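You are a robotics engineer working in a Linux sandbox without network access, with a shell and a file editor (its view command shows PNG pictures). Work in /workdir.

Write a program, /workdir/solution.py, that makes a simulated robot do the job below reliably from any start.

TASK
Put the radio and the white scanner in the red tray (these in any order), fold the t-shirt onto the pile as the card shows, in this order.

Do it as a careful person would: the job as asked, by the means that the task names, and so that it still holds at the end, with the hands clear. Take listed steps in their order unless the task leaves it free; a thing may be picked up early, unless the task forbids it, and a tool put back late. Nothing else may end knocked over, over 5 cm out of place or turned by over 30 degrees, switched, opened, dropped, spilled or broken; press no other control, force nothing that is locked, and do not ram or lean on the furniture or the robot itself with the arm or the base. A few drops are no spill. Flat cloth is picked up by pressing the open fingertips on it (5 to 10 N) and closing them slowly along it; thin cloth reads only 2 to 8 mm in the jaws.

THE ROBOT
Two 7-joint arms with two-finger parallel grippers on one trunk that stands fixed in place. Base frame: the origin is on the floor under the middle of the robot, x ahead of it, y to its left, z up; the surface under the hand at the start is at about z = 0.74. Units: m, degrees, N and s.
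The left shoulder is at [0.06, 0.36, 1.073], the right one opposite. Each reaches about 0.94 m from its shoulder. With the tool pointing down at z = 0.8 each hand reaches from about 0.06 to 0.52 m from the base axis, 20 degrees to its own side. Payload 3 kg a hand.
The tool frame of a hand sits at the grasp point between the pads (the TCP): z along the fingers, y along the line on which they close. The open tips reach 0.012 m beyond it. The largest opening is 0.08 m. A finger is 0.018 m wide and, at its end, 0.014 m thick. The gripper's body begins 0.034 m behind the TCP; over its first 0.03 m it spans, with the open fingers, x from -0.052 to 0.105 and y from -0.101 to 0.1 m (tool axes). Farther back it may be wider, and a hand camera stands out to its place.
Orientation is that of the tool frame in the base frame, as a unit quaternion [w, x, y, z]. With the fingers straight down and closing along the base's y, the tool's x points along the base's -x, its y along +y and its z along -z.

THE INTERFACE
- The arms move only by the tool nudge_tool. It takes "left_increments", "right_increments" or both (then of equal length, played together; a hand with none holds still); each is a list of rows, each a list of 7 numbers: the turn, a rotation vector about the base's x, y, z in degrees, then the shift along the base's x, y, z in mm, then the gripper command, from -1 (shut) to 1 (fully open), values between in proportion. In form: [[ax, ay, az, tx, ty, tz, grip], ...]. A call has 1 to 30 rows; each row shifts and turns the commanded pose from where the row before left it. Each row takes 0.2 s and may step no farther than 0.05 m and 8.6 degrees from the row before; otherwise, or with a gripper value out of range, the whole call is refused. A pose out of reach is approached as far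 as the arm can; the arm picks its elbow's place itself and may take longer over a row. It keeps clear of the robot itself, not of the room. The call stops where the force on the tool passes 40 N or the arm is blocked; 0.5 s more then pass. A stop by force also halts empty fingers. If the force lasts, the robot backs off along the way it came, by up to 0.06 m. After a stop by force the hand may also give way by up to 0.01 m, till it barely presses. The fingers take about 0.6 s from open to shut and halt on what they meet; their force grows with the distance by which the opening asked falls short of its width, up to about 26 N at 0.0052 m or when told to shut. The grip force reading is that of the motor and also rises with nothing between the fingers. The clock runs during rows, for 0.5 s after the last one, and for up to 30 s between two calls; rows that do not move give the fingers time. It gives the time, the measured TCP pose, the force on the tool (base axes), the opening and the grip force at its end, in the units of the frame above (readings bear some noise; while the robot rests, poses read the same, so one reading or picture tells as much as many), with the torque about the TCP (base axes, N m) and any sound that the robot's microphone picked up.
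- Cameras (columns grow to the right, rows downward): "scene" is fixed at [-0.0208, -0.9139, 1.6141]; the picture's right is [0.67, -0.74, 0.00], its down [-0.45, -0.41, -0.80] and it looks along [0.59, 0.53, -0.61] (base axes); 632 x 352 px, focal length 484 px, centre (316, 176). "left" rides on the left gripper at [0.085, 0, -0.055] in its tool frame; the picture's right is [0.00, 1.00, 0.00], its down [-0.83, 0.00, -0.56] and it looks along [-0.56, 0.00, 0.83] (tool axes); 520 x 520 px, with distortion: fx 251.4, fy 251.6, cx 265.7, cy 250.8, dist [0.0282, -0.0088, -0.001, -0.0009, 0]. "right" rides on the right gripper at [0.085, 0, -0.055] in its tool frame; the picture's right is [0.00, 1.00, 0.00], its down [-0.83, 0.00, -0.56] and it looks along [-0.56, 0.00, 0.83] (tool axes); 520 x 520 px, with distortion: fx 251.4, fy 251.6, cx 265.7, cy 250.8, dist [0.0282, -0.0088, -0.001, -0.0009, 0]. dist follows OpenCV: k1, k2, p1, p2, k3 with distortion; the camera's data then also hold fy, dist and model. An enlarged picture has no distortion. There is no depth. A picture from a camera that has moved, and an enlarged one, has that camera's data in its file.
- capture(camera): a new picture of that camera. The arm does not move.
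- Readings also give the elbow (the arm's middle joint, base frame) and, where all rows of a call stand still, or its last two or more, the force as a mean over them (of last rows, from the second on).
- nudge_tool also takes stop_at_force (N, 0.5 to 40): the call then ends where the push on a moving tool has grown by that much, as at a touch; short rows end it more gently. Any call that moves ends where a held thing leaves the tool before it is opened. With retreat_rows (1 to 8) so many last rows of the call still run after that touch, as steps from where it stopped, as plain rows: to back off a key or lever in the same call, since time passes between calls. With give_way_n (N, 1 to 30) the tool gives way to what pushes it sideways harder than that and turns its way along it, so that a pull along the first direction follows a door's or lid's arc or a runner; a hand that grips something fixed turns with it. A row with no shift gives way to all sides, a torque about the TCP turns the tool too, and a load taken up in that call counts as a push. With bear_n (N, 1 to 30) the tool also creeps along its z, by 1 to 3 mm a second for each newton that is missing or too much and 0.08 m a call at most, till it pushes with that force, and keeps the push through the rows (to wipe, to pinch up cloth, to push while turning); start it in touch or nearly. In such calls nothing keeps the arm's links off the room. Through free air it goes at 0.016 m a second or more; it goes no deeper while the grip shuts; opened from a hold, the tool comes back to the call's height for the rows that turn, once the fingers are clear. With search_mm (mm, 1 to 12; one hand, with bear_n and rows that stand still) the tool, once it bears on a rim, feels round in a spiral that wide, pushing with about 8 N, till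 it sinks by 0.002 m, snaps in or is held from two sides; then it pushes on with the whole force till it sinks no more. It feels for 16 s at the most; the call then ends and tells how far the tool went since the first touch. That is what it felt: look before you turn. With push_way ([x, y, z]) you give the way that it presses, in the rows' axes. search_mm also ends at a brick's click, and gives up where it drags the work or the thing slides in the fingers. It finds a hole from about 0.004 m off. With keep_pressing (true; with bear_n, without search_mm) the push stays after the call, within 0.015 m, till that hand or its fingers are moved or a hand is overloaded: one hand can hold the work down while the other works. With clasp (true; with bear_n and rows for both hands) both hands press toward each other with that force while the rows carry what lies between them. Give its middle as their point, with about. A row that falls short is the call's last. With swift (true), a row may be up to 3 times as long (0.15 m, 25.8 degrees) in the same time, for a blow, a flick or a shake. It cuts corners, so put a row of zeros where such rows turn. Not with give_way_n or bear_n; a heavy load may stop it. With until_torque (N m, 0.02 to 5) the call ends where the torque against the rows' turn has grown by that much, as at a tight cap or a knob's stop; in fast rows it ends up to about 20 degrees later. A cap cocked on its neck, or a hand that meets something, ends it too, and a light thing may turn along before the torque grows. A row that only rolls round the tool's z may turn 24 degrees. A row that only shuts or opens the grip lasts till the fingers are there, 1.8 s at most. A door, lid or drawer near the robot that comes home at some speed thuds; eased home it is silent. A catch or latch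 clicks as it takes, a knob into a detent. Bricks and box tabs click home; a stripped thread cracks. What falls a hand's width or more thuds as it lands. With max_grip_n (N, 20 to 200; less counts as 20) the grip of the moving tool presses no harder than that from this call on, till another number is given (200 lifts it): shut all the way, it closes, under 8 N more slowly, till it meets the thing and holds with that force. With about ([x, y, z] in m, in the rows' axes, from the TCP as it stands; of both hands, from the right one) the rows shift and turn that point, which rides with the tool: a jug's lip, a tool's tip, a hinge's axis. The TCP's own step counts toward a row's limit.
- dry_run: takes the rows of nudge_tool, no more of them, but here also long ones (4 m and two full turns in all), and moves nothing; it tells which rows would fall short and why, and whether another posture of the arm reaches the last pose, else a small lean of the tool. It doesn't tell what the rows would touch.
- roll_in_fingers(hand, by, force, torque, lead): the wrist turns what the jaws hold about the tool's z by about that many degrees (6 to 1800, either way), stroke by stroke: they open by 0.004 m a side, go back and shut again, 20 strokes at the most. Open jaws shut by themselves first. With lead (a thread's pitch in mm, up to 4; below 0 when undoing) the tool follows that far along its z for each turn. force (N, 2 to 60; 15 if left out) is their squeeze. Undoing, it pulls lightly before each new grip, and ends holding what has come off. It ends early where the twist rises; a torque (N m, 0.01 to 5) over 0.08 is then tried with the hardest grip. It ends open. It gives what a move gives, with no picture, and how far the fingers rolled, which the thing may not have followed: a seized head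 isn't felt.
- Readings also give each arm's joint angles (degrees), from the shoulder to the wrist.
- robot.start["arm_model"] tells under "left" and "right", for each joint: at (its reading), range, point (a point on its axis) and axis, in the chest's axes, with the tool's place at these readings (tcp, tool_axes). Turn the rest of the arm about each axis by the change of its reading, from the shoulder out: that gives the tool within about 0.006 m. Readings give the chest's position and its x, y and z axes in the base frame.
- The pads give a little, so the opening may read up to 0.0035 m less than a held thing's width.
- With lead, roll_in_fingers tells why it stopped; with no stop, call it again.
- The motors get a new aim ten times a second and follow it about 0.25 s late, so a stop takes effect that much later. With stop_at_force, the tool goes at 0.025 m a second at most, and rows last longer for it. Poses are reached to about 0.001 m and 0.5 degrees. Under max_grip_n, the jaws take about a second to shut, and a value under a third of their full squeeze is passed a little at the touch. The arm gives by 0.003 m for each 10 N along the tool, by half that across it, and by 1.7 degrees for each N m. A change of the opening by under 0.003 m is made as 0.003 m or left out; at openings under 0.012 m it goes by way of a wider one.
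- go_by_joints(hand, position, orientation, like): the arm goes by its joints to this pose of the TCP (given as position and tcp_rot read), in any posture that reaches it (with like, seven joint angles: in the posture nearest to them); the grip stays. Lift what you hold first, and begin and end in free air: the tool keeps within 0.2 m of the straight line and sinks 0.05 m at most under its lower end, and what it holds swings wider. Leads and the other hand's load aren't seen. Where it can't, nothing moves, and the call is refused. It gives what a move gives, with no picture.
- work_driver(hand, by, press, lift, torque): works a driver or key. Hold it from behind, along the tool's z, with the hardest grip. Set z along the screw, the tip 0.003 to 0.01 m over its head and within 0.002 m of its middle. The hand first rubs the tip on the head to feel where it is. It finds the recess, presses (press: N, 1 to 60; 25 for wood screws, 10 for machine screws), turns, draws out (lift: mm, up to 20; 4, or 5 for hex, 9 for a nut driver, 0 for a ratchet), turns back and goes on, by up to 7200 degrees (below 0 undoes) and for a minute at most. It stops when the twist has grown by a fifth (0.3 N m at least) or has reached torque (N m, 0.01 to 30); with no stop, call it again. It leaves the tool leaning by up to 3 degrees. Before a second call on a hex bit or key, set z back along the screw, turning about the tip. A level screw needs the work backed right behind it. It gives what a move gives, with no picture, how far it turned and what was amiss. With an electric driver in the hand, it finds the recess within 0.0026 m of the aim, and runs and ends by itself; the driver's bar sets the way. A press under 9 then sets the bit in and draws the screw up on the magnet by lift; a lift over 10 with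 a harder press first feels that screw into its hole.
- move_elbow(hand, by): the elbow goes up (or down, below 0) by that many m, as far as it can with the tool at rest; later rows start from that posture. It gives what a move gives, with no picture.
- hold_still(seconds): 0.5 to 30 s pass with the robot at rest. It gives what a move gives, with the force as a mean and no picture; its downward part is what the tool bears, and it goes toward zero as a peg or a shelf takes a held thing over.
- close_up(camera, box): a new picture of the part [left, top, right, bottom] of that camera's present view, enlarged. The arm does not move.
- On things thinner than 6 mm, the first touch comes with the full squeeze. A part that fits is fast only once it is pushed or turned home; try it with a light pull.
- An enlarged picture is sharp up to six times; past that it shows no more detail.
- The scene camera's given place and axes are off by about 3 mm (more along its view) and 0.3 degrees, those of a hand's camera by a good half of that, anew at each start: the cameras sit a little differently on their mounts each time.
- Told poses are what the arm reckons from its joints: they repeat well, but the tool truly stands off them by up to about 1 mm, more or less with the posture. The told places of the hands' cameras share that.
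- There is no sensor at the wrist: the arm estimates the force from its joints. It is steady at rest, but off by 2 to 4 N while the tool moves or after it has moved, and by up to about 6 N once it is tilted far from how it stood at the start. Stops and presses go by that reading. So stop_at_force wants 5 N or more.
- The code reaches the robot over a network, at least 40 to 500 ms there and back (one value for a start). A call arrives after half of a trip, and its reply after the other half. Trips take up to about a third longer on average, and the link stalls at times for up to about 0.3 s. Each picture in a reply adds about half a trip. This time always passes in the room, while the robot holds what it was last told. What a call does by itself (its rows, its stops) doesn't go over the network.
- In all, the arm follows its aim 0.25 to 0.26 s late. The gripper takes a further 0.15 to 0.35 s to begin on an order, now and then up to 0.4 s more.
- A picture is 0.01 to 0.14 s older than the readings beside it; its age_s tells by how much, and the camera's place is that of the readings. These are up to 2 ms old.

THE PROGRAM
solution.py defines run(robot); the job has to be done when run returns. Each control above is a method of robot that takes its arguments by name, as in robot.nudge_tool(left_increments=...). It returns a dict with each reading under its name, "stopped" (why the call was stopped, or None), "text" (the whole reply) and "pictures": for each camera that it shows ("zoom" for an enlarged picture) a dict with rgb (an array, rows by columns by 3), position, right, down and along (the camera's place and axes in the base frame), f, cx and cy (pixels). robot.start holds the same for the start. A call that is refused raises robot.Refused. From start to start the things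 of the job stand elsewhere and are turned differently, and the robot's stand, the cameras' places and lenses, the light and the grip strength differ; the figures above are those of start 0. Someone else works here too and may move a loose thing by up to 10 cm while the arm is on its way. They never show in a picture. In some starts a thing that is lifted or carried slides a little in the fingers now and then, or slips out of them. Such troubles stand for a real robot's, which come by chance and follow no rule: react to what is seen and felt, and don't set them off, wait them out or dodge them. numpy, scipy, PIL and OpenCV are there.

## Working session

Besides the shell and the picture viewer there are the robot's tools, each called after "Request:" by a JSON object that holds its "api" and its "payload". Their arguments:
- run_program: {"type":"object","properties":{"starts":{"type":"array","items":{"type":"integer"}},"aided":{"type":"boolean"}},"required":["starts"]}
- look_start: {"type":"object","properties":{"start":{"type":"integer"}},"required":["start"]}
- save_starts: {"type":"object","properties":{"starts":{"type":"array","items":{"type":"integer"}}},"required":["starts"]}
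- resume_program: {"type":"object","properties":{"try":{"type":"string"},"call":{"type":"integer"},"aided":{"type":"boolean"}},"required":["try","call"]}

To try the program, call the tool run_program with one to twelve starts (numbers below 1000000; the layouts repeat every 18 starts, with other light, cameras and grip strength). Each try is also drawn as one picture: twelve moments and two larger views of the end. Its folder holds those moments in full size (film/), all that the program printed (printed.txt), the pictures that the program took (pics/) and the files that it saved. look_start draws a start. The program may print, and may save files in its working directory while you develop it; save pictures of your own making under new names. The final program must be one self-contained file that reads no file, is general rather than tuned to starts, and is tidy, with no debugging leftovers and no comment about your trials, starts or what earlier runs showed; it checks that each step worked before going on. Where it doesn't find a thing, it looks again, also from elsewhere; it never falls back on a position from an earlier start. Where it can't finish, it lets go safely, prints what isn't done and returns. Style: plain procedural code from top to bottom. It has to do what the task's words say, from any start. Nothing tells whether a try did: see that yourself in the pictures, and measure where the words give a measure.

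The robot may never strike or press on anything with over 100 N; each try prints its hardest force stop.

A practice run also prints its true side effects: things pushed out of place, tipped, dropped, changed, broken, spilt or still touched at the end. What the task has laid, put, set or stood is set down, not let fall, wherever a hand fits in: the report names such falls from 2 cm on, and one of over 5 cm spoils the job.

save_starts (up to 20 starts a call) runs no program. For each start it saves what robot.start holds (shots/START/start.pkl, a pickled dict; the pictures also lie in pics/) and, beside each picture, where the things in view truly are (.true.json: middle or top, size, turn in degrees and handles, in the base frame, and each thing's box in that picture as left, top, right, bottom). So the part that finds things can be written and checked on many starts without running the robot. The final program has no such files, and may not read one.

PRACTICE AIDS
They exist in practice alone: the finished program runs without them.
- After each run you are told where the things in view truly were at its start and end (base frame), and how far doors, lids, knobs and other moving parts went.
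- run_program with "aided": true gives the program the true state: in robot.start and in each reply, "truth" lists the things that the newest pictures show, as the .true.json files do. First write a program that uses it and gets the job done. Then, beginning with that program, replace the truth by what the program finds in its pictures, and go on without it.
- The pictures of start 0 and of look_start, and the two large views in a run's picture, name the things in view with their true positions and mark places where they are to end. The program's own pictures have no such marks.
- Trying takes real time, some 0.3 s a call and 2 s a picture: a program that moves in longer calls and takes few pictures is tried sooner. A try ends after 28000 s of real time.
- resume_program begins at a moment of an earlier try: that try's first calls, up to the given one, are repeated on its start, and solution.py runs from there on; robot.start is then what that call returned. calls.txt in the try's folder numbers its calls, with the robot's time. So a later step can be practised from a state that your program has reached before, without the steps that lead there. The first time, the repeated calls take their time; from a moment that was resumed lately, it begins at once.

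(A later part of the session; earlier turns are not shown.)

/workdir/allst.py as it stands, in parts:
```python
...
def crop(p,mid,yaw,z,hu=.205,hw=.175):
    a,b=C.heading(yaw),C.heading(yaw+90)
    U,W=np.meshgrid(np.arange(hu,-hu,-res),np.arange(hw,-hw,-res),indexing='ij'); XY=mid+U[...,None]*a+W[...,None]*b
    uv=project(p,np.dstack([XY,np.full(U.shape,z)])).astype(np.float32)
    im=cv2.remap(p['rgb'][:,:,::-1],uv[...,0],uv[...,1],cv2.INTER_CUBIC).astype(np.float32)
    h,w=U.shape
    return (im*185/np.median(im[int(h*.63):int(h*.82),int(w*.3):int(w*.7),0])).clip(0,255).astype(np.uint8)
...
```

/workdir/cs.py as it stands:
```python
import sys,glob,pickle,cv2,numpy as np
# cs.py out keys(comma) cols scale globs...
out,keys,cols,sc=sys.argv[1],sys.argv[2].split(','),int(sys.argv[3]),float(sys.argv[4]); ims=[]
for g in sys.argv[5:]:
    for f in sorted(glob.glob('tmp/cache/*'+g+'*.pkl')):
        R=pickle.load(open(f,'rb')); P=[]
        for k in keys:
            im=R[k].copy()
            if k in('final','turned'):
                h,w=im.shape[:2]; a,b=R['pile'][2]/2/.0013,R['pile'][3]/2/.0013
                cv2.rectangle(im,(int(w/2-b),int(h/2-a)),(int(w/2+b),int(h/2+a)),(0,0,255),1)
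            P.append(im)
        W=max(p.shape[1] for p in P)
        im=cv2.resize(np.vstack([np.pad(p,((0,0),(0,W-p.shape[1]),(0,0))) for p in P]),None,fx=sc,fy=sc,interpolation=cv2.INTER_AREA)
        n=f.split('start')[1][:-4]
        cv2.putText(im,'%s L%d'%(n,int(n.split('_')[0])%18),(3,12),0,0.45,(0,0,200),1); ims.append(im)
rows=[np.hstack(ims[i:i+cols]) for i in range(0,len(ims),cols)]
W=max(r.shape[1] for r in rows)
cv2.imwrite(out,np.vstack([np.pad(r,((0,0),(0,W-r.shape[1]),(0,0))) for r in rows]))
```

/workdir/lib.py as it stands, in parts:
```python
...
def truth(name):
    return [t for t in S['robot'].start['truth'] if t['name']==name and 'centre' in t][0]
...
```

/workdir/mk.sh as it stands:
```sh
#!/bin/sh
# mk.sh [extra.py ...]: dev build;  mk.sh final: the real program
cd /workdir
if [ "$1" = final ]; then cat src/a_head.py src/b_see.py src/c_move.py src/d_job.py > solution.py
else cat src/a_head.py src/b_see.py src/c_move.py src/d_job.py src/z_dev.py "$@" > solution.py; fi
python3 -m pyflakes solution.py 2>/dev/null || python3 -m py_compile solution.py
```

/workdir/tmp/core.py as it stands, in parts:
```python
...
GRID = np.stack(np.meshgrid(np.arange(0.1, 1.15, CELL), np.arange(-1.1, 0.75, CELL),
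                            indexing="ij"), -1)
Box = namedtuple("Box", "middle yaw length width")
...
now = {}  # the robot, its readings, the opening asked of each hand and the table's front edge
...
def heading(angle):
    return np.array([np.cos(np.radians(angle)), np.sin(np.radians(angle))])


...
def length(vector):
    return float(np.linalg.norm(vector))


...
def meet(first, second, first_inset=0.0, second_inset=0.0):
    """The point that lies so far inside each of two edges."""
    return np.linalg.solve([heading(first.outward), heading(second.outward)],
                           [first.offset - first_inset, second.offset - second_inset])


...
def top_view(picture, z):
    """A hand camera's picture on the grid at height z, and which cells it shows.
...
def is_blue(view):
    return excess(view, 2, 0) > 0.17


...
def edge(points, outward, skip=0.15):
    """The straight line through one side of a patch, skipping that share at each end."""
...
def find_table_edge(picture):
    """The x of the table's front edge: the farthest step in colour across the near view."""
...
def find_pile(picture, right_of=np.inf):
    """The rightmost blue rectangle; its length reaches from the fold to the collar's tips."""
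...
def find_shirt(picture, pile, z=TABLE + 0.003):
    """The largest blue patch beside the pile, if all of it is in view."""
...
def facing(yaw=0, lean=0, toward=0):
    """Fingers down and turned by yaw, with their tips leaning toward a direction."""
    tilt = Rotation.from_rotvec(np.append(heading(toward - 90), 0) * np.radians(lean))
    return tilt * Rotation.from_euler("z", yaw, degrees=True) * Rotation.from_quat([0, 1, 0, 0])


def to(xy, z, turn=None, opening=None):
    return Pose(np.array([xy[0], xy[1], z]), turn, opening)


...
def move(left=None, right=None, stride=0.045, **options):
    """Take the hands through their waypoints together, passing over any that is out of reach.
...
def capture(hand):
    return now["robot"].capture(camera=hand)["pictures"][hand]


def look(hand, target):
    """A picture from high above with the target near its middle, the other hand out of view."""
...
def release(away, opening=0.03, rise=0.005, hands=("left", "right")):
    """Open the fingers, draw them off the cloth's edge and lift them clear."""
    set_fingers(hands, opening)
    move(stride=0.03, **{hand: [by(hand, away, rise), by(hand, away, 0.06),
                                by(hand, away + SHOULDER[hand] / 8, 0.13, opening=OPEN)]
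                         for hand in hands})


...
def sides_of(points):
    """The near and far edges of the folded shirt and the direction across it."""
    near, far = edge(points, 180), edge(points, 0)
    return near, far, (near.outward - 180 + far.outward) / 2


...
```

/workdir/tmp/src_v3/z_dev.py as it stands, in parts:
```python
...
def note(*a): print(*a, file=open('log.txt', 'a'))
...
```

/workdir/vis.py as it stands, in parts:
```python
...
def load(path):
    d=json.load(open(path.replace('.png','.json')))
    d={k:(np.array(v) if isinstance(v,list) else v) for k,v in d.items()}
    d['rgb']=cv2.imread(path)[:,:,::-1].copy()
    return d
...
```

View /workdir/tmp/a.png

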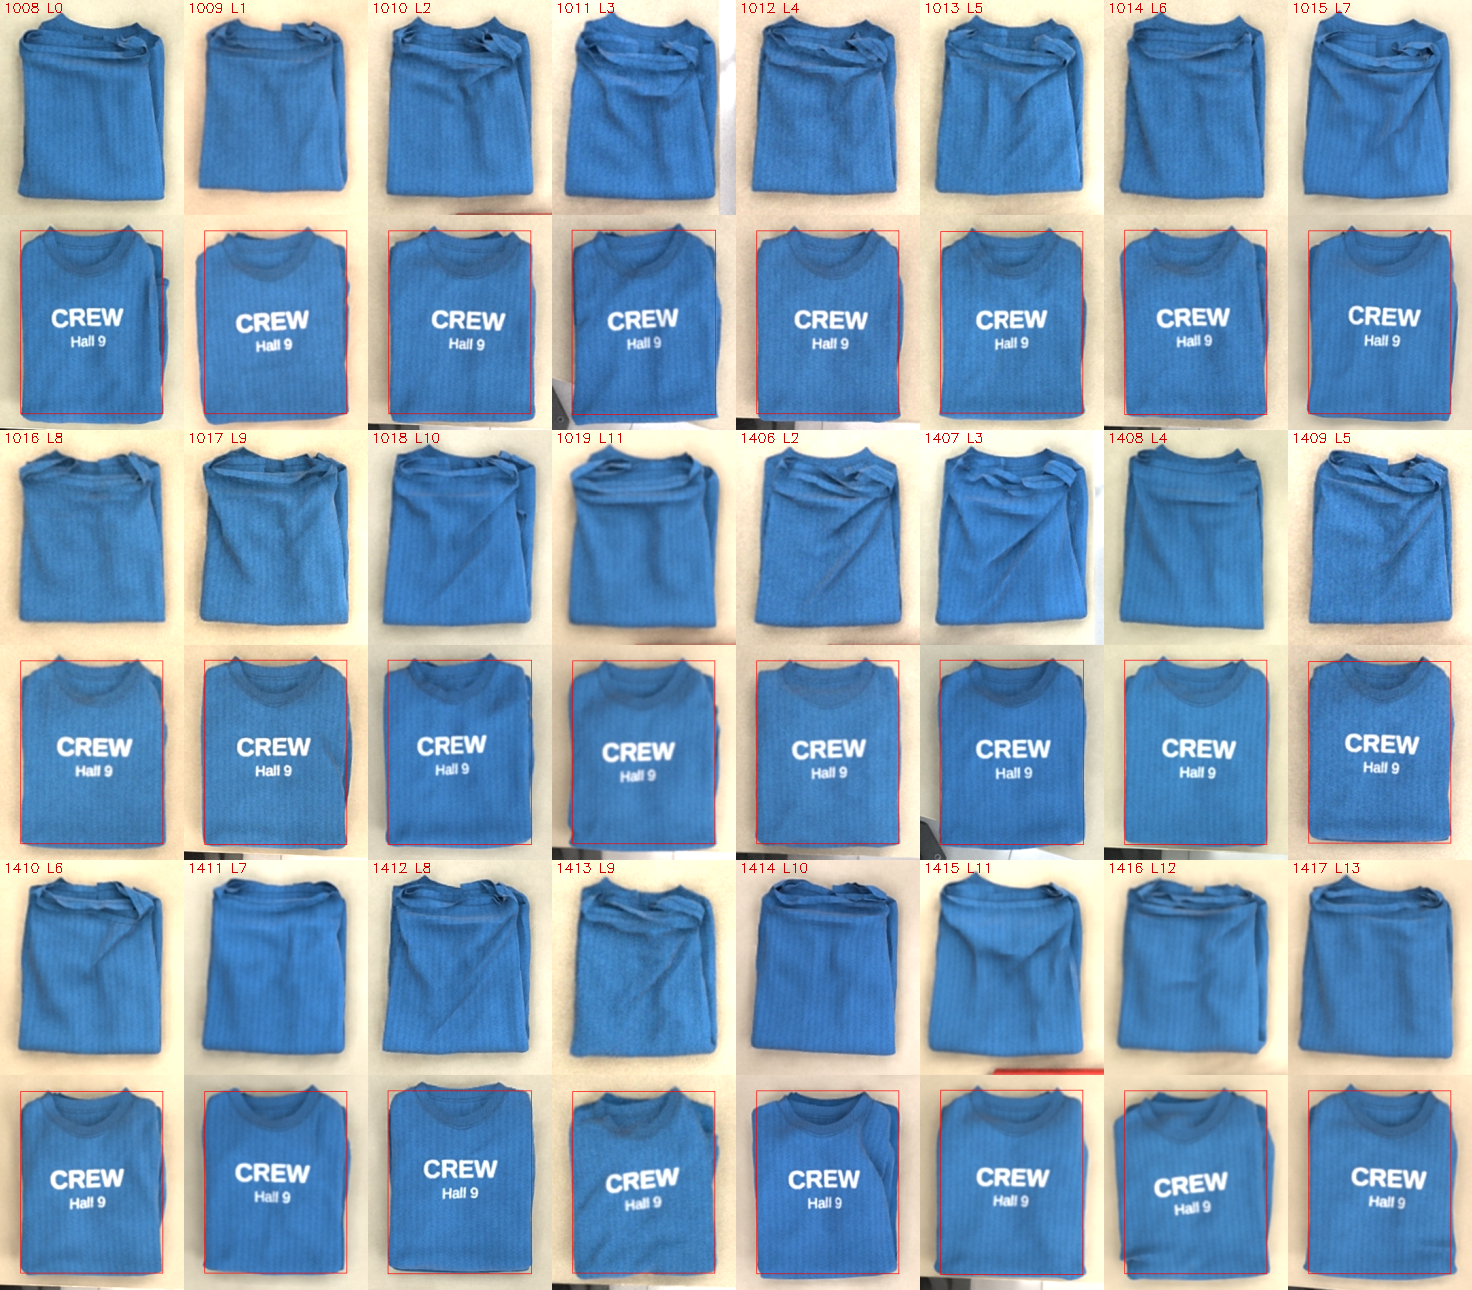

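View /workdir/tmp/b.png

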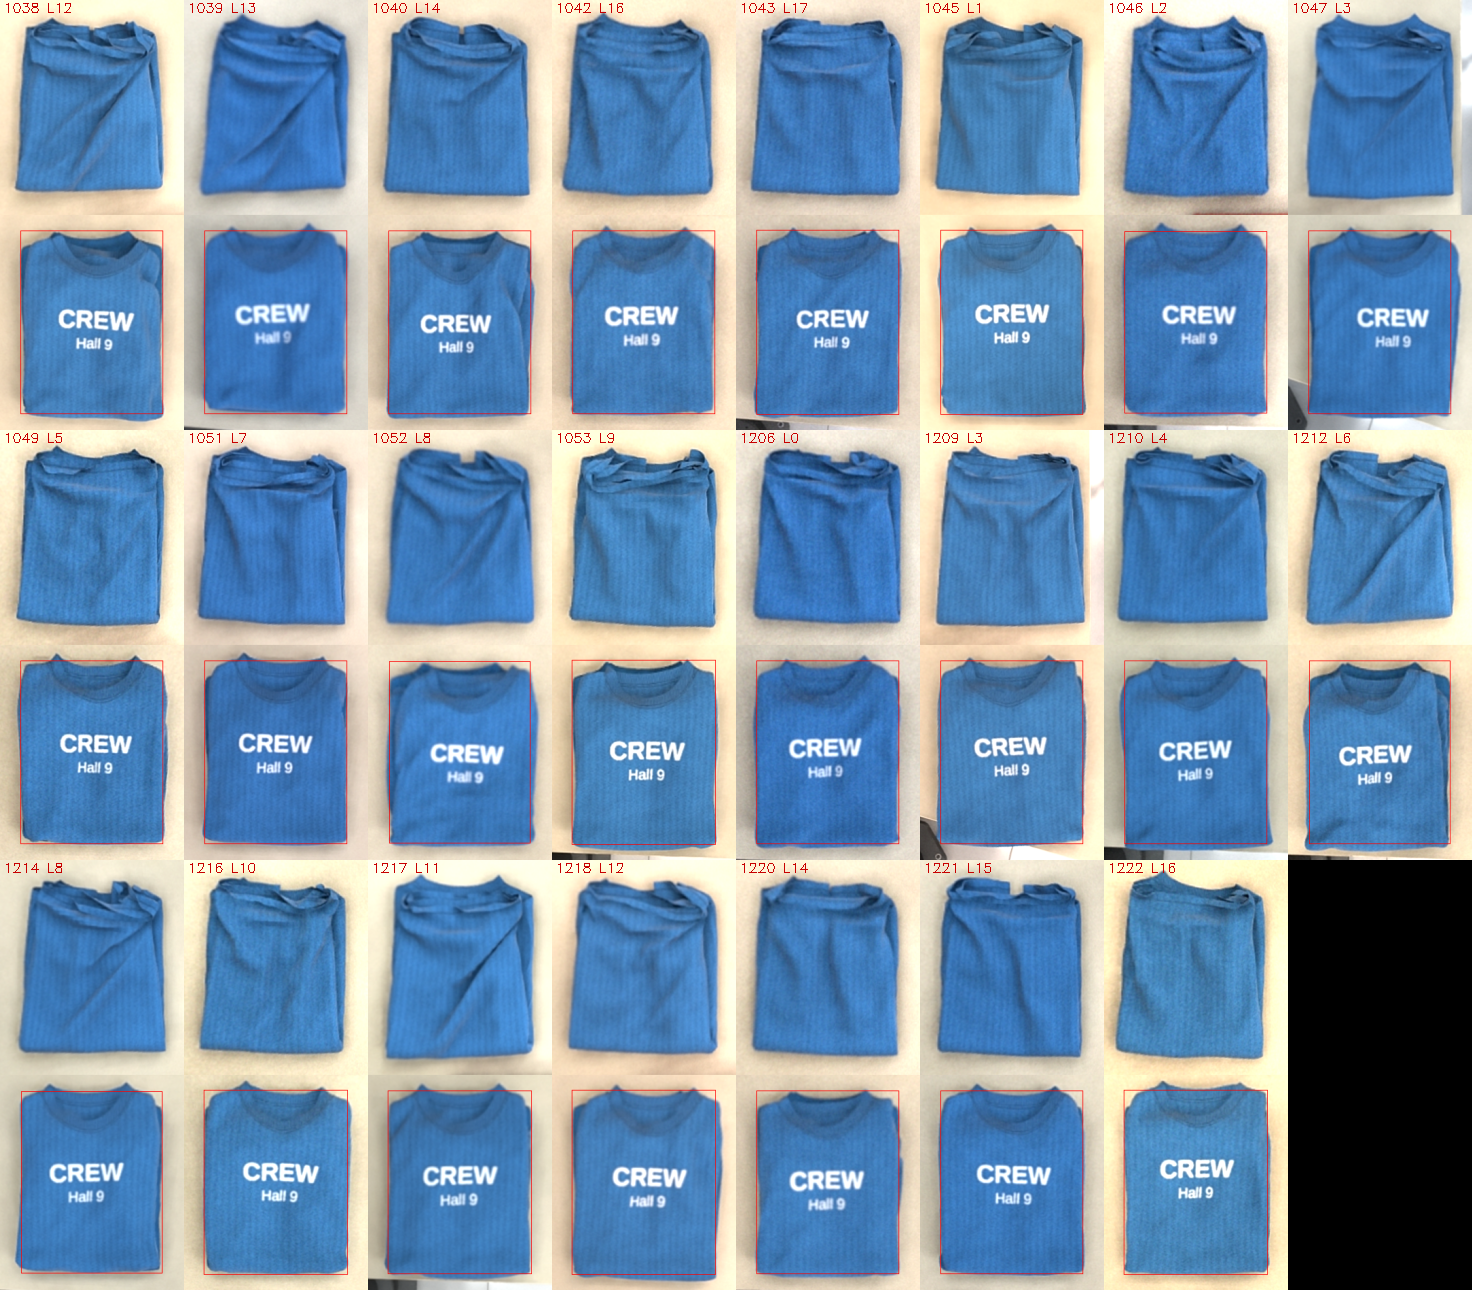

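```bash
cd /workdir
cat tmp/x_pat.py | head -60; ls runs/048_start1414; sed -n '95,125p' runs/048_start1414/calls.txt; ls runs/048_start1414/pics | tail -24; python3 - <<'EOF'
import json
L=[json.loads(l) for l in open('/workdir/runs/040_start1100/truth.txt')]
t=[t for n,t in L if t['name']=='blue t-shirt'][-1]
print({k:(v if len(str(v))<300 else '...') for k,v in t.items()})
EOF
```

```text
_tuck = tuck_in
def tuck_in(pile):
    r = _tuck(pile)
    a = heading(pile.yaw); turn = facing(pile.yaw)
    def pat():
        for u in (0.09, 0.04, -0.01, -0.1):
            xy = pile.middle + u * a
            move(right=[to(xy, 0.86, turn, OPEN if u > 0 else 0.04), to(xy, 0.835)])
            move(right=[to(xy, 0.799)], stop_at_force=8)
            move(right=[to(xy, 0.86)])
    def spread():
        for u in (0.06, -0.1):
            xy = pile.middle + u * a
            move(right=[to(xy, 0.87, turn, 0.045), to(xy, 0.835)])
            move(right=[to(xy, 0.806)], stop_at_force=6)
            set_fingers(['right'], 0.07)
            move(right=[to(xy, 0.87)])
    def pull():
        xy = pile.middle + 0.075 * a
        move(right=[to(xy, 0.87, turn, OPEN), to(xy, 0.835)])
        move(right=[to(xy, 0.808)], stop_at_force=6)
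        move(right=[to(xy + 0.01 * a, position('right')[2]), to(xy + 0.01 * a, 0.87)], stride=0.01)
    note('STATE before')
    for f in ((pat, spread), (spread, pull), (pull, pat))[K % 3]:
        f(); move(right=[Pose(opening=OPEN)]); look('right', pile.middle); note('STATE', f.__name__)
    return r
calls.txt
film
film.png
pics
printed.txt
solution.py
95 212.1 s nudge_tool
96 213.2 s nudge_tool
97 216.2 s nudge_tool
98 219.4 s nudge_tool
99 221.2 s nudge_tool
100 222.3 s nudge_tool
101 224.0 s nudge_tool
102 230.3 s nudge_tool
103 235.4 s nudge_tool
104 237.8 s nudge_tool
105 239.9 s nudge_tool
106 243.0 s go_by_joints
107 246.0 s go_by_joints
108 246.2 s capture
109 250.1 s nudge_tool
110 252.5 s nudge_tool
111 253.8 s nudge_tool
112 256.4 s go_by_joints
113 256.6 s capture
114 257.6 s nudge_tool
115 258.5 s nudge_tool
116 259.3 s nudge_tool
117 260.2 s nudge_tool
118 264.1 s nudge_tool
119 266.6 s nudge_tool
120 275.7 s nudge_tool
121 276.5 s nudge_tool
122 278.2 s nudge_tool
123 280.8 s go_by_joints
124 281.0 s capture
044_left.json
044_left.png
048_right.json
048_right.png
050_right.json
050_right.png
053_right.json
053_right.png
073_right.json
073_right.png
087_right.json
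087_right.png
109_right.json
109_right.png
111_right.json
111_right.png
119_right.json
119_right.png
137_right.json
137_right.png
143_right.json
143_right.png
156_right.json
156_right.png
{'name': 'blue t-shirt', 'centre': [0.423, -0.75, 0.794], 'corners': [[0.261, -0.628, 0.789], [0.282, -0.892, 0.797], [0.597, -0.856, 0.78], [0.576, -0.613, 0.78]], 'top_z': 0.815, 'own_corners': [[0.552, -0.711, 0.781], [0.578, -0.811, 0.782], [0.508, -0.826, 0.804], [0.489, -0.692, 0.797]], 'lies_open': 0.27, 'neck': [0.598, -0.751, 0.781]}
```

```bash
cd /workdir && cat > prep.py <<'EOF'
import sys,glob,pickle
sys.path.insert(0,'tmp'); import core as C
from vis import *
# prep.py dirs: what turn_over_onto was given, and the call at which both hands hold the fold
for n in sys.argv[1:]:
    d='runs/'+n
    C.now.pop('table_edge',None); C.now['table_edge']=e=C.find_table_edge(load(sorted(glob.glob(d+'/pics/*_left.png'))[1]))
    F=sorted(glob.glob(d+'/pics/*_right.png')); P=[p for p in map(load,F[-12:]) if p['position'][2]>1.1]
    def area(p):
        v,s=C.top_view(p,0.76); return (C.is_blue(v)&s&(C.GRID[...,0]<e+0.62)&(C.GRID[...,0]>e-0.05)&(C.GRID[...,1]<0.2)).sum()*4e-6
    i=max(j for j,p in enumerate(P) if area(p)>0.14); home=C.find_pile(P[i-1])
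    pts=C.GRID[C.find_shirt(P[i-2],home,0.75)]; pile=C.find_pile(P[i],pts[:,1].min()-0.012)
    L=[l.split() for l in open(d+'/calls.txt') if l[0].isdigit()]
    caps=[int(l[0]) for l in L if l[3]=='capture']; c=caps[-(len(P)-i-1)]
    print(n,'resume call',c-7,[round(float(L[k][1])-float(L[k-1][1]),1) for k in range(len(L)) if c-8<=int(L[k][0])<=c-3])
    pickle.dump(dict(e=e,pile=tuple(pile),pts=pts),open('tmp/cache/prep%s.pk'%n.split('start')[1],'wb'))
EOF
python3 prep.py 048_start1414 048_start1413 048_start1416 039_start1038 039_start1040 039_start1052 041_start1212 037_start1008
cat > tmp/x_watch.py <<'EOF'
import pickle as _pk
def main(robot):
    D = _pk.load(open('/workdir/tmp/cache/prep%d.pk' % K, 'rb'))
    now.update(robot=robot, readings=robot.start, opening={"left": 0, "right": 0}, table_edge=D['e'])
    pile, points = Box(*D['pile']), D['pts']
    near, far, yaw = sides_of(points)
    fold = edge(points, yaw + 90)
    near_hold, far_hold = (meet(side, fold, 0.018, 0.023) for side in (near, far))
    start, half = (near_hold + far_hold) / 2, length(far_hold - near_hold) / 2 + 0.003
    up, ahead = heading(yaw - 90), heading(pile.yaw)
    front = pile.middle - ahead * (pile.length / 2 - 0.006)
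    lifted, hanging = start + 0.26 * up, front + (pile.length + 0.014) * ahead
    inward = np.interp(front[0], [0.25, 0.32], [35, 0])
    paths = {"left": [], "right": []}
    for xy, z, turned, closer, left_lean, right_lean in (
            (start + 0.02 * up, 0.85, 0, 0, (30, -75), (20, 60)),
            (start + 0.12 * up, 1.02, 0, 0.5, (30, -75), (20, 60)),
            (lifted, 1.17, 0, 1, (30, -75), (20, 60)),
            ((lifted + hanging) / 2, 1.17, 0.5, 1, (42, -60), (22, 70)),
            (hanging, 1.15, 1, 1, (55, -45), (25, 70)),
            (front + 0.335 * ahead, 1.12, 1, 1, (52, -47), (25, 70)),
            (front + 0.305 * ahead, 1.087, 1, 1, (48, -48), (25, 70)),
            (front + 0.27 * ahead, 1.05, 1, 1, (45, -50), (25, 70)),
            (front + 0.13 * ahead, 0.94, 1, 0.5, (30, -65), (22, 80)),
            (front + 0.065 * ahead, 0.85, 1, 0, (22, -90 - inward), (18, 90 + inward)),
            (front + 0.033 * ahead, 0.808, 1, 0, (22, -90 - inward), (18, 90 + inward))):
        across = yaw + turned * (pile.yaw - 90 - yaw)
        out = (half - closer * 0.02) * heading(across)
        paths["left"].append(to(xy - out, z, facing(across, *left_lean)))
        paths["right"].append(to(xy + out, z, facing(across, *right_lean)))
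    sc = robot.robot.capture(camera='scene')['pictures']['scene']
    def shot():
        d = np.append(pile.middle + 0.08 * ahead, 0.95) - sc['position']; z = d @ sc['along']
        u, v = sc['f'] * (d @ sc['right']) / z + sc['cx'], sc['f'] * (d @ sc['down']) / z + sc['cy']
        robot.robot.close_up(camera='scene', box=[int(max(u - 130, 0)), int(max(v - 115, 0)), int(min(u + 130, 631)), int(min(v + 125, 351))])
    move(stride=0.036, **{hand: path[:5] for hand, path in paths.items()})
    shot(); robot.robot.hold_still(seconds=1.5); shot()
    for k in range(5, 11):
        move(stride=0.025, **{hand: path[k:k + 1] for hand, path in paths.items()}); shot()
    release(-0.05 * ahead, 0.04, 0.01)
    look('right', pile.middle); shot()
EOF
./mk.sh tmp/x_watch.py
```

```text
048_start1414 resume call 101 [1.1, 1.7, 6.3, 5.1, 2.4, 2.1]
048_start1413 resume call 101 [1.2, 5.5, 7.4, 5.1, 1.2, 2.1]
048_start1416 resume call 101 [1.2, 1.5, 6.8, 5.1, 1.6, 2.3]
039_start1038 resume call 121 [1.4, 2.4, 7.6, 5.3, 1.7, 2.7]
039_start1040 resume call 106 [1.4, 1.5, 6.6, 5.1, 2.7, 2.1]
039_start1052 resume call 101 [1.0, 1.6, 8.1, 5.0, 2.1, 2.0]
041_start1212 resume call 101 [1.2, 2.6, 7.7, 5.1, 1.9, 2.7]
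037_start1008 resume call 101 [1.2, 2.1, 7.3, 5.1, 1.2, 2.1]
```

Request:
{"api": "resume_program", "payload": {"try": "048_start1414", "call": 101}}

```text
start 1414: the program ran to its end; ended at 255 s after 24 calls; force stops 0; side effects: cs pile was pushed out of place; picture: runs/049_start1414/film.png
truly, at the start (base frame, m): radio middle [0.434, 0.099, 0.753], turned -116.0 degrees; red tray top [0.52, 0.37, 0.744], turned -90.0 degrees; white scanner middle [0.591, 0.206, 0.751], turned 76.0 degrees; blue t-shirt middle [0.547, -0.195, 0.762], its own corners (two of the hem, then the upper outer ends) [[0.516, -0.272, 0.743], [0.329, -0.161, 0.742], [0.671, 0.082, 0.748], [0.466, -0.339, 0.741]], the middle of its top edge [0.752, -0.222, 0.742], 37% lying open; red tray middle [0.52, 0.37, 0.755], turned -90.0 degrees; folded blue t-shirt middle [0.52, -0.539, 0.769], turned -96.0 degrees
truly, at the end (base frame, m): radio middle [0.461, 0.367, 0.757], turned -90.0 degrees; red tray top [0.52, 0.37, 0.744], turned -90.0 degrees; white scanner middle [0.576, 0.376, 0.755], turned 90.0 degrees; blue t-shirt middle [0.506, -0.354, 0.794], its own corners (two of the hem, then the upper outer ends) [[0.642, -0.307, 0.786], [0.659, -0.421, 0.79], [0.591, -0.426, 0.803], [0.581, -0.276, 0.797]], the middle of its top edge [0.669, -0.357, 0.782], 26% lying open; red tray middle [0.52, 0.37, 0.755], turned -90.0 degrees
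```

```bash
cd /workdir; ls runs/049_start1414/pics; cat > zs.py <<'EOF'
import sys,glob,cv2,numpy as np
out=sys.argv[1]; ims=[]
for d in sys.argv[2:]:
    for f in sorted(glob.glob('runs/'+d+'/pics/*zoom*.png')):
        im=cv2.imread(f); im=cv2.resize(im,(480,440),interpolation=cv2.INTER_AREA); cv2.putText(im,f[-12:-9],(4,16),0,.6,(0,0,255),2); ims.append(im)
rows=[np.hstack(ims[i:i+3]) for i in range(0,len(ims),3)]
cv2.imwrite(out,np.vstack([np.pad(r,((0,0),(0,1440-r.shape[1]),(0,0))) for r in rows]))
EOF
python3 zs.py tmp/a.png 049_start1414
```

```text
131_scene.json
131_scene.png
133_zoom.json
133_zoom.png
135_zoom.json
135_zoom.png
137_zoom.json
137_zoom.png
140_zoom.json
140_zoom.png
142_zoom.json
142_zoom.png
144_zoom.json
144_zoom.png
146_zoom.json
146_zoom.png
148_zoom.json
148_zoom.png
154_right.json
154_right.png
155_zoom.json
155_zoom.png
156_scene.json
156_scene.png
```

View /workdir/tmp/a.png

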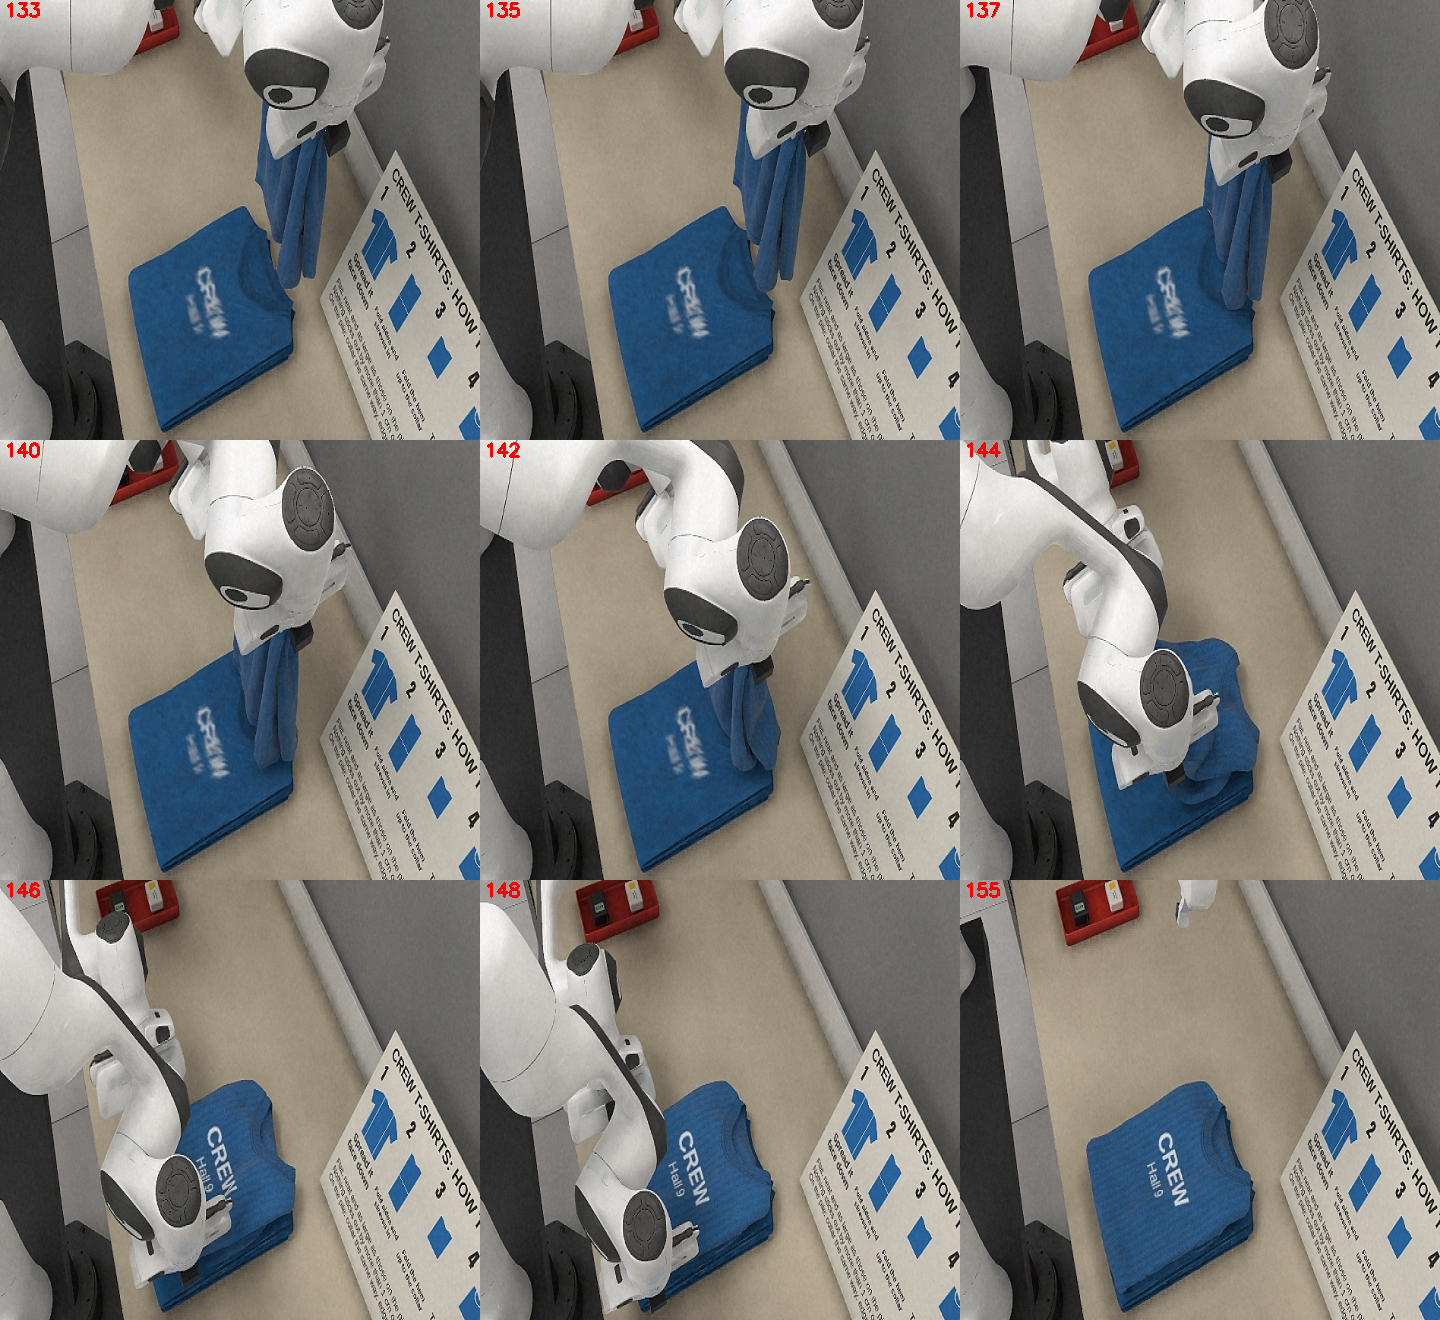

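```bash
cd /workdir && cat > tmp/x_land.py <<'EOF'
import pickle as _pk
RUN = int(_os.getcwd().split('/')[-1][:3])
def main(robot):
    D = _pk.load(open('/workdir/tmp/cache/prep%d.pk' % K, 'rb'))
    P = dict(pause=0, stride=0.025, c=(1, 1, 0.5), sag=0.02, over=0.014, z=1.15, mid=((0.27, 1.05), (0.13, 0.94)))
    P.update(eval(open('/workdir/tmp/variants.txt').read()).get(RUN, {})); note('VARIANT', P)
    now.update(robot=robot, readings=robot.start, opening={"left": 0, "right": 0}, table_edge=D['e'])
    pile, points = Box(*D['pile']), D['pts']
    near, far, yaw = sides_of(points)
    fold = edge(points, yaw + 90)
    near_hold, far_hold = (meet(side, fold, 0.018, 0.023) for side in (near, far))
    start, half = (near_hold + far_hold) / 2, length(far_hold - near_hold) / 2 + 0.003
    up, ahead = heading(yaw - 90), heading(pile.yaw)
    front = pile.middle - ahead * (pile.length / 2 - 0.006)
    lifted, hanging = start + 0.26 * up, front + (pile.length + P['over']) * ahead
    inward = np.interp(front[0], [0.25, 0.32], [35, 0])
    paths = {"left": [], "right": []}
    for xy, z, turned, closer, left_lean, right_lean in (
            (start + 0.02 * up, 0.85, 0, 0, (30, -75), (20, 60)),
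            (start + 0.12 * up, 1.02, 0, 0.5, (30, -75), (20, 60)),
            (lifted, 1.17, 0, 1, (30, -75), (20, 60)),
            ((lifted + hanging) / 2, 1.17, 0.5, 1, (42, -60), (22, 70)),
            (hanging, P['z'], 1, P['c'][0], (55, -45), (25, 70)),
            (front + P['mid'][0][0] * ahead, P['mid'][0][1], 1, P['c'][1], (45, -50), (25, 70)),
            (front + P['mid'][1][0] * ahead, P['mid'][1][1], 1, P['c'][2], (30, -65), (22, 80)),
            (front + 0.065 * ahead, 0.85, 1, 0, (22, -90 - inward), (18, 90 + inward)),
            (front + 0.033 * ahead, 0.808, 1, 0, (22, -90 - inward), (18, 90 + inward))):
        across = yaw + turned * (pile.yaw - 90 - yaw)
        out = (half - closer * P['sag']) * heading(across)
        paths["left"].append(to(xy - out, z, facing(across, *left_lean)))
        paths["right"].append(to(xy + out, z, facing(across, *right_lean)))
    move(stride=0.036, **{hand: path[:5] for hand, path in paths.items()})
    if P['pause']: robot.robot.hold_still(seconds=P['pause'])
    move(stride=P['stride'], **{hand: path[5:] for hand, path in paths.items()})
    release(-0.05 * ahead, 0.04, 0.01)
    look('right', pile.middle)
EOF
cat > rs.py <<'EOF'
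import sys,glob,pickle,re
sys.path.insert(0,'tmp'); import core as C
from vis import *
from allst import crop
# rs.py out first last: resumed landings
ims=[]
for r in range(int(sys.argv[2]),int(sys.argv[3])+1):
  for d in glob.glob('runs/%03d_start*'%r):
    k=d.split('start')[1]; D=pickle.load(open('tmp/cache/prep%s.pk'%k,'rb')); pile=C.Box(*D['pile'])
    p=load(sorted(glob.glob(d+'/pics/*_right.png'))[-1]); im=crop(p,pile.middle,pile.yaw,.787)
    h,w=im.shape[:2]; a,b=pile.length/2/.0013,pile.width/2/.0013
    cv2.rectangle(im,(int(w/2-b),int(h/2-a)),(int(w/2+b),int(h/2+a)),(0,0,255),1)
    cv2.putText(im,'%d %s'%(r,k),(3,14),0,0.5,(0,0,200),1); ims.append(im)
rows=[np.hstack(ims[i:i+5]) for i in range(0,len(ims),5)]
W=max(r.shape[1] for r in rows)
cv2.imwrite(sys.argv[1],np.vstack([np.pad(r,((0,0),(0,W-r.shape[1]),(0,0))) for r in rows]))
EOF
echo "{50:{}, 51:dict(pause=1.5), 52:dict(stride=0.018), 53:dict(c=(1,0.5,0))}" > tmp/variants.txt; ./mk.sh tmp/x_land.py
```

```text
(no output)
```

Request:
{"api": "resume_program", "payload": {"try": "048_start1414", "call": 101}}

```text
start 1414: the program ran to its end; ended at 246 s after 8 calls; force stops 0; side effects: cs pile was pushed out of place; picture: runs/050_start1414/film.png
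truly, at the start (base frame, m): radio middle [0.434, 0.099, 0.753], turned -116.0 degrees; red tray top [0.52, 0.37, 0.744], turned -90.0 degrees; white scanner middle [0.591, 0.206, 0.751], turned 76.0 degrees; blue t-shirt middle [0.547, -0.195, 0.762], its own corners (two of the hem, then the upper outer ends) [[0.516, -0.272, 0.743], [0.329, -0.161, 0.742], [0.671, 0.082, 0.748], [0.466, -0.339, 0.741]], the middle of its top edge [0.752, -0.222, 0.742], 37% lying open; red tray middle [0.52, 0.37, 0.755], turned -90.0 degrees; folded blue t-shirt middle [0.52, -0.539, 0.769], turned -96.0 degrees
truly, at the end (base frame, m): radio middle [0.461, 0.367, 0.757], turned -90.0 degrees; red tray top [0.52, 0.37, 0.744], turned -90.0 degrees; white scanner middle [0.576, 0.376, 0.755], turned 90.0 degrees; blue t-shirt middle [0.503, -0.352, 0.796], its own corners (two of the hem, then the upper outer ends) [[0.627, -0.307, 0.792], [0.646, -0.409, 0.79], [0.59, -0.421, 0.81], [0.573, -0.277, 0.797]], the middle of its top edge [0.666, -0.351, 0.781], 25% lying open; red tray middle [0.52, 0.37, 0.755], turned -90.0 degrees
```

Request:
{"api": "resume_program", "payload": {"try": "048_start1414", "call": 101}}

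```text
start 1414: the program ran to its end; ended at 248 s after 9 calls; force stops 0; side effects: cs pile was pushed out of place; picture: runs/051_start1414/film.png
truly, at the start (base frame, m): radio middle [0.434, 0.099, 0.753], turned -116.0 degrees; red tray top [0.52, 0.37, 0.744], turned -90.0 degrees; white scanner middle [0.591, 0.206, 0.751], turned 76.0 degrees; blue t-shirt middle [0.547, -0.195, 0.762], its own corners (two of the hem, then the upper outer ends) [[0.516, -0.272, 0.743], [0.329, -0.161, 0.742], [0.671, 0.082, 0.748], [0.466, -0.339, 0.741]], the middle of its top edge [0.752, -0.222, 0.742], 37% lying open; red tray middle [0.52, 0.37, 0.755], turned -90.0 degrees; folded blue t-shirt middle [0.52, -0.539, 0.769], turned -96.0 degrees
truly, at the end (base frame, m): radio middle [0.461, 0.367, 0.757], turned -90.0 degrees; red tray top [0.52, 0.37, 0.744], turned -90.0 degrees; white scanner middle [0.576, 0.376, 0.755], turned 90.0 degrees; blue t-shirt middle [0.5, -0.352, 0.794], its own corners (two of the hem, then the upper outer ends) [[0.627, -0.315, 0.791], [0.645, -0.417, 0.785], [0.583, -0.414, 0.793], [0.583, -0.277, 0.81]], the middle of its top edge [0.673, -0.354, 0.781], 26% lying open; red tray middle [0.52, 0.37, 0.755], turned -90.0 degrees
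```

Request:
{"api": "resume_program", "payload": {"try": "048_start1414", "call": 101}}

```text
start 1414: the program ran to its end; ended at 251 s after 8 calls; force stops 0; side effects: cs pile was pushed out of place; picture: runs/052_start1414/film.png
truly, at the start (base frame, m): radio middle [0.434, 0.099, 0.753], turned -116.0 degrees; red tray top [0.52, 0.37, 0.744], turned -90.0 degrees; white scanner middle [0.591, 0.206, 0.751], turned 76.0 degrees; blue t-shirt middle [0.547, -0.195, 0.762], its own corners (two of the hem, then the upper outer ends) [[0.516, -0.272, 0.743], [0.329, -0.161, 0.742], [0.671, 0.082, 0.748], [0.466, -0.339, 0.741]], the middle of its top edge [0.752, -0.222, 0.742], 37% lying open; red tray middle [0.52, 0.37, 0.755], turned -90.0 degrees; folded blue t-shirt middle [0.52, -0.539, 0.769], turned -96.0 degrees
truly, at the end (base frame, m): radio middle [0.461, 0.367, 0.757], turned -90.0 degrees; red tray top [0.52, 0.37, 0.744], turned -90.0 degrees; white scanner middle [0.576, 0.376, 0.755], turned 90.0 degrees; blue t-shirt middle [0.504, -0.352, 0.795], its own corners (two of the hem, then the upper outer ends) [[0.628, -0.305, 0.783], [0.651, -0.407, 0.787], [0.592, -0.422, 0.804], [0.578, -0.276, 0.802]], the middle of its top edge [0.667, -0.353, 0.781], 26% lying open; red tray middle [0.52, 0.37, 0.755], turned -90.0 degrees
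```

Request:
{"api": "resume_program", "payload": {"try": "048_start1414", "call": 101}}

```text
start 1414: the program ran to its end; ended at 246 s after 8 calls; force stops 0; side effects: cs pile was pushed out of place; picture: runs/053_start1414/film.png
truly, at the start (base frame, m): radio middle [0.434, 0.099, 0.753], turned -116.0 degrees; red tray top [0.52, 0.37, 0.744], turned -90.0 degrees; white scanner middle [0.591, 0.206, 0.751], turned 76.0 degrees; blue t-shirt middle [0.547, -0.195, 0.762], its own corners (two of the hem, then the upper outer ends) [[0.516, -0.272, 0.743], [0.329, -0.161, 0.742], [0.671, 0.082, 0.748], [0.466, -0.339, 0.741]], the middle of its top edge [0.752, -0.222, 0.742], 37% lying open; red tray middle [0.52, 0.37, 0.755], turned -90.0 degrees; folded blue t-shirt middle [0.52, -0.539, 0.769], turned -96.0 degrees
truly, at the end (base frame, m): radio middle [0.461, 0.367, 0.757], turned -90.0 degrees; red tray top [0.52, 0.37, 0.744], turned -90.0 degrees; white scanner middle [0.576, 0.376, 0.755], turned 90.0 degrees; blue t-shirt middle [0.503, -0.352, 0.794], its own corners (two of the hem, then the upper outer ends) [[0.631, -0.302, 0.787], [0.655, -0.417, 0.79], [0.591, -0.432, 0.804], [0.576, -0.266, 0.796]], the middle of its top edge [0.669, -0.344, 0.781], 27% lying open; red tray middle [0.52, 0.37, 0.755], turned -90.0 degrees
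```

```bash
cd /workdir; python3 rs.py tmp/a.png 49 53
```

```text
(no output)
```

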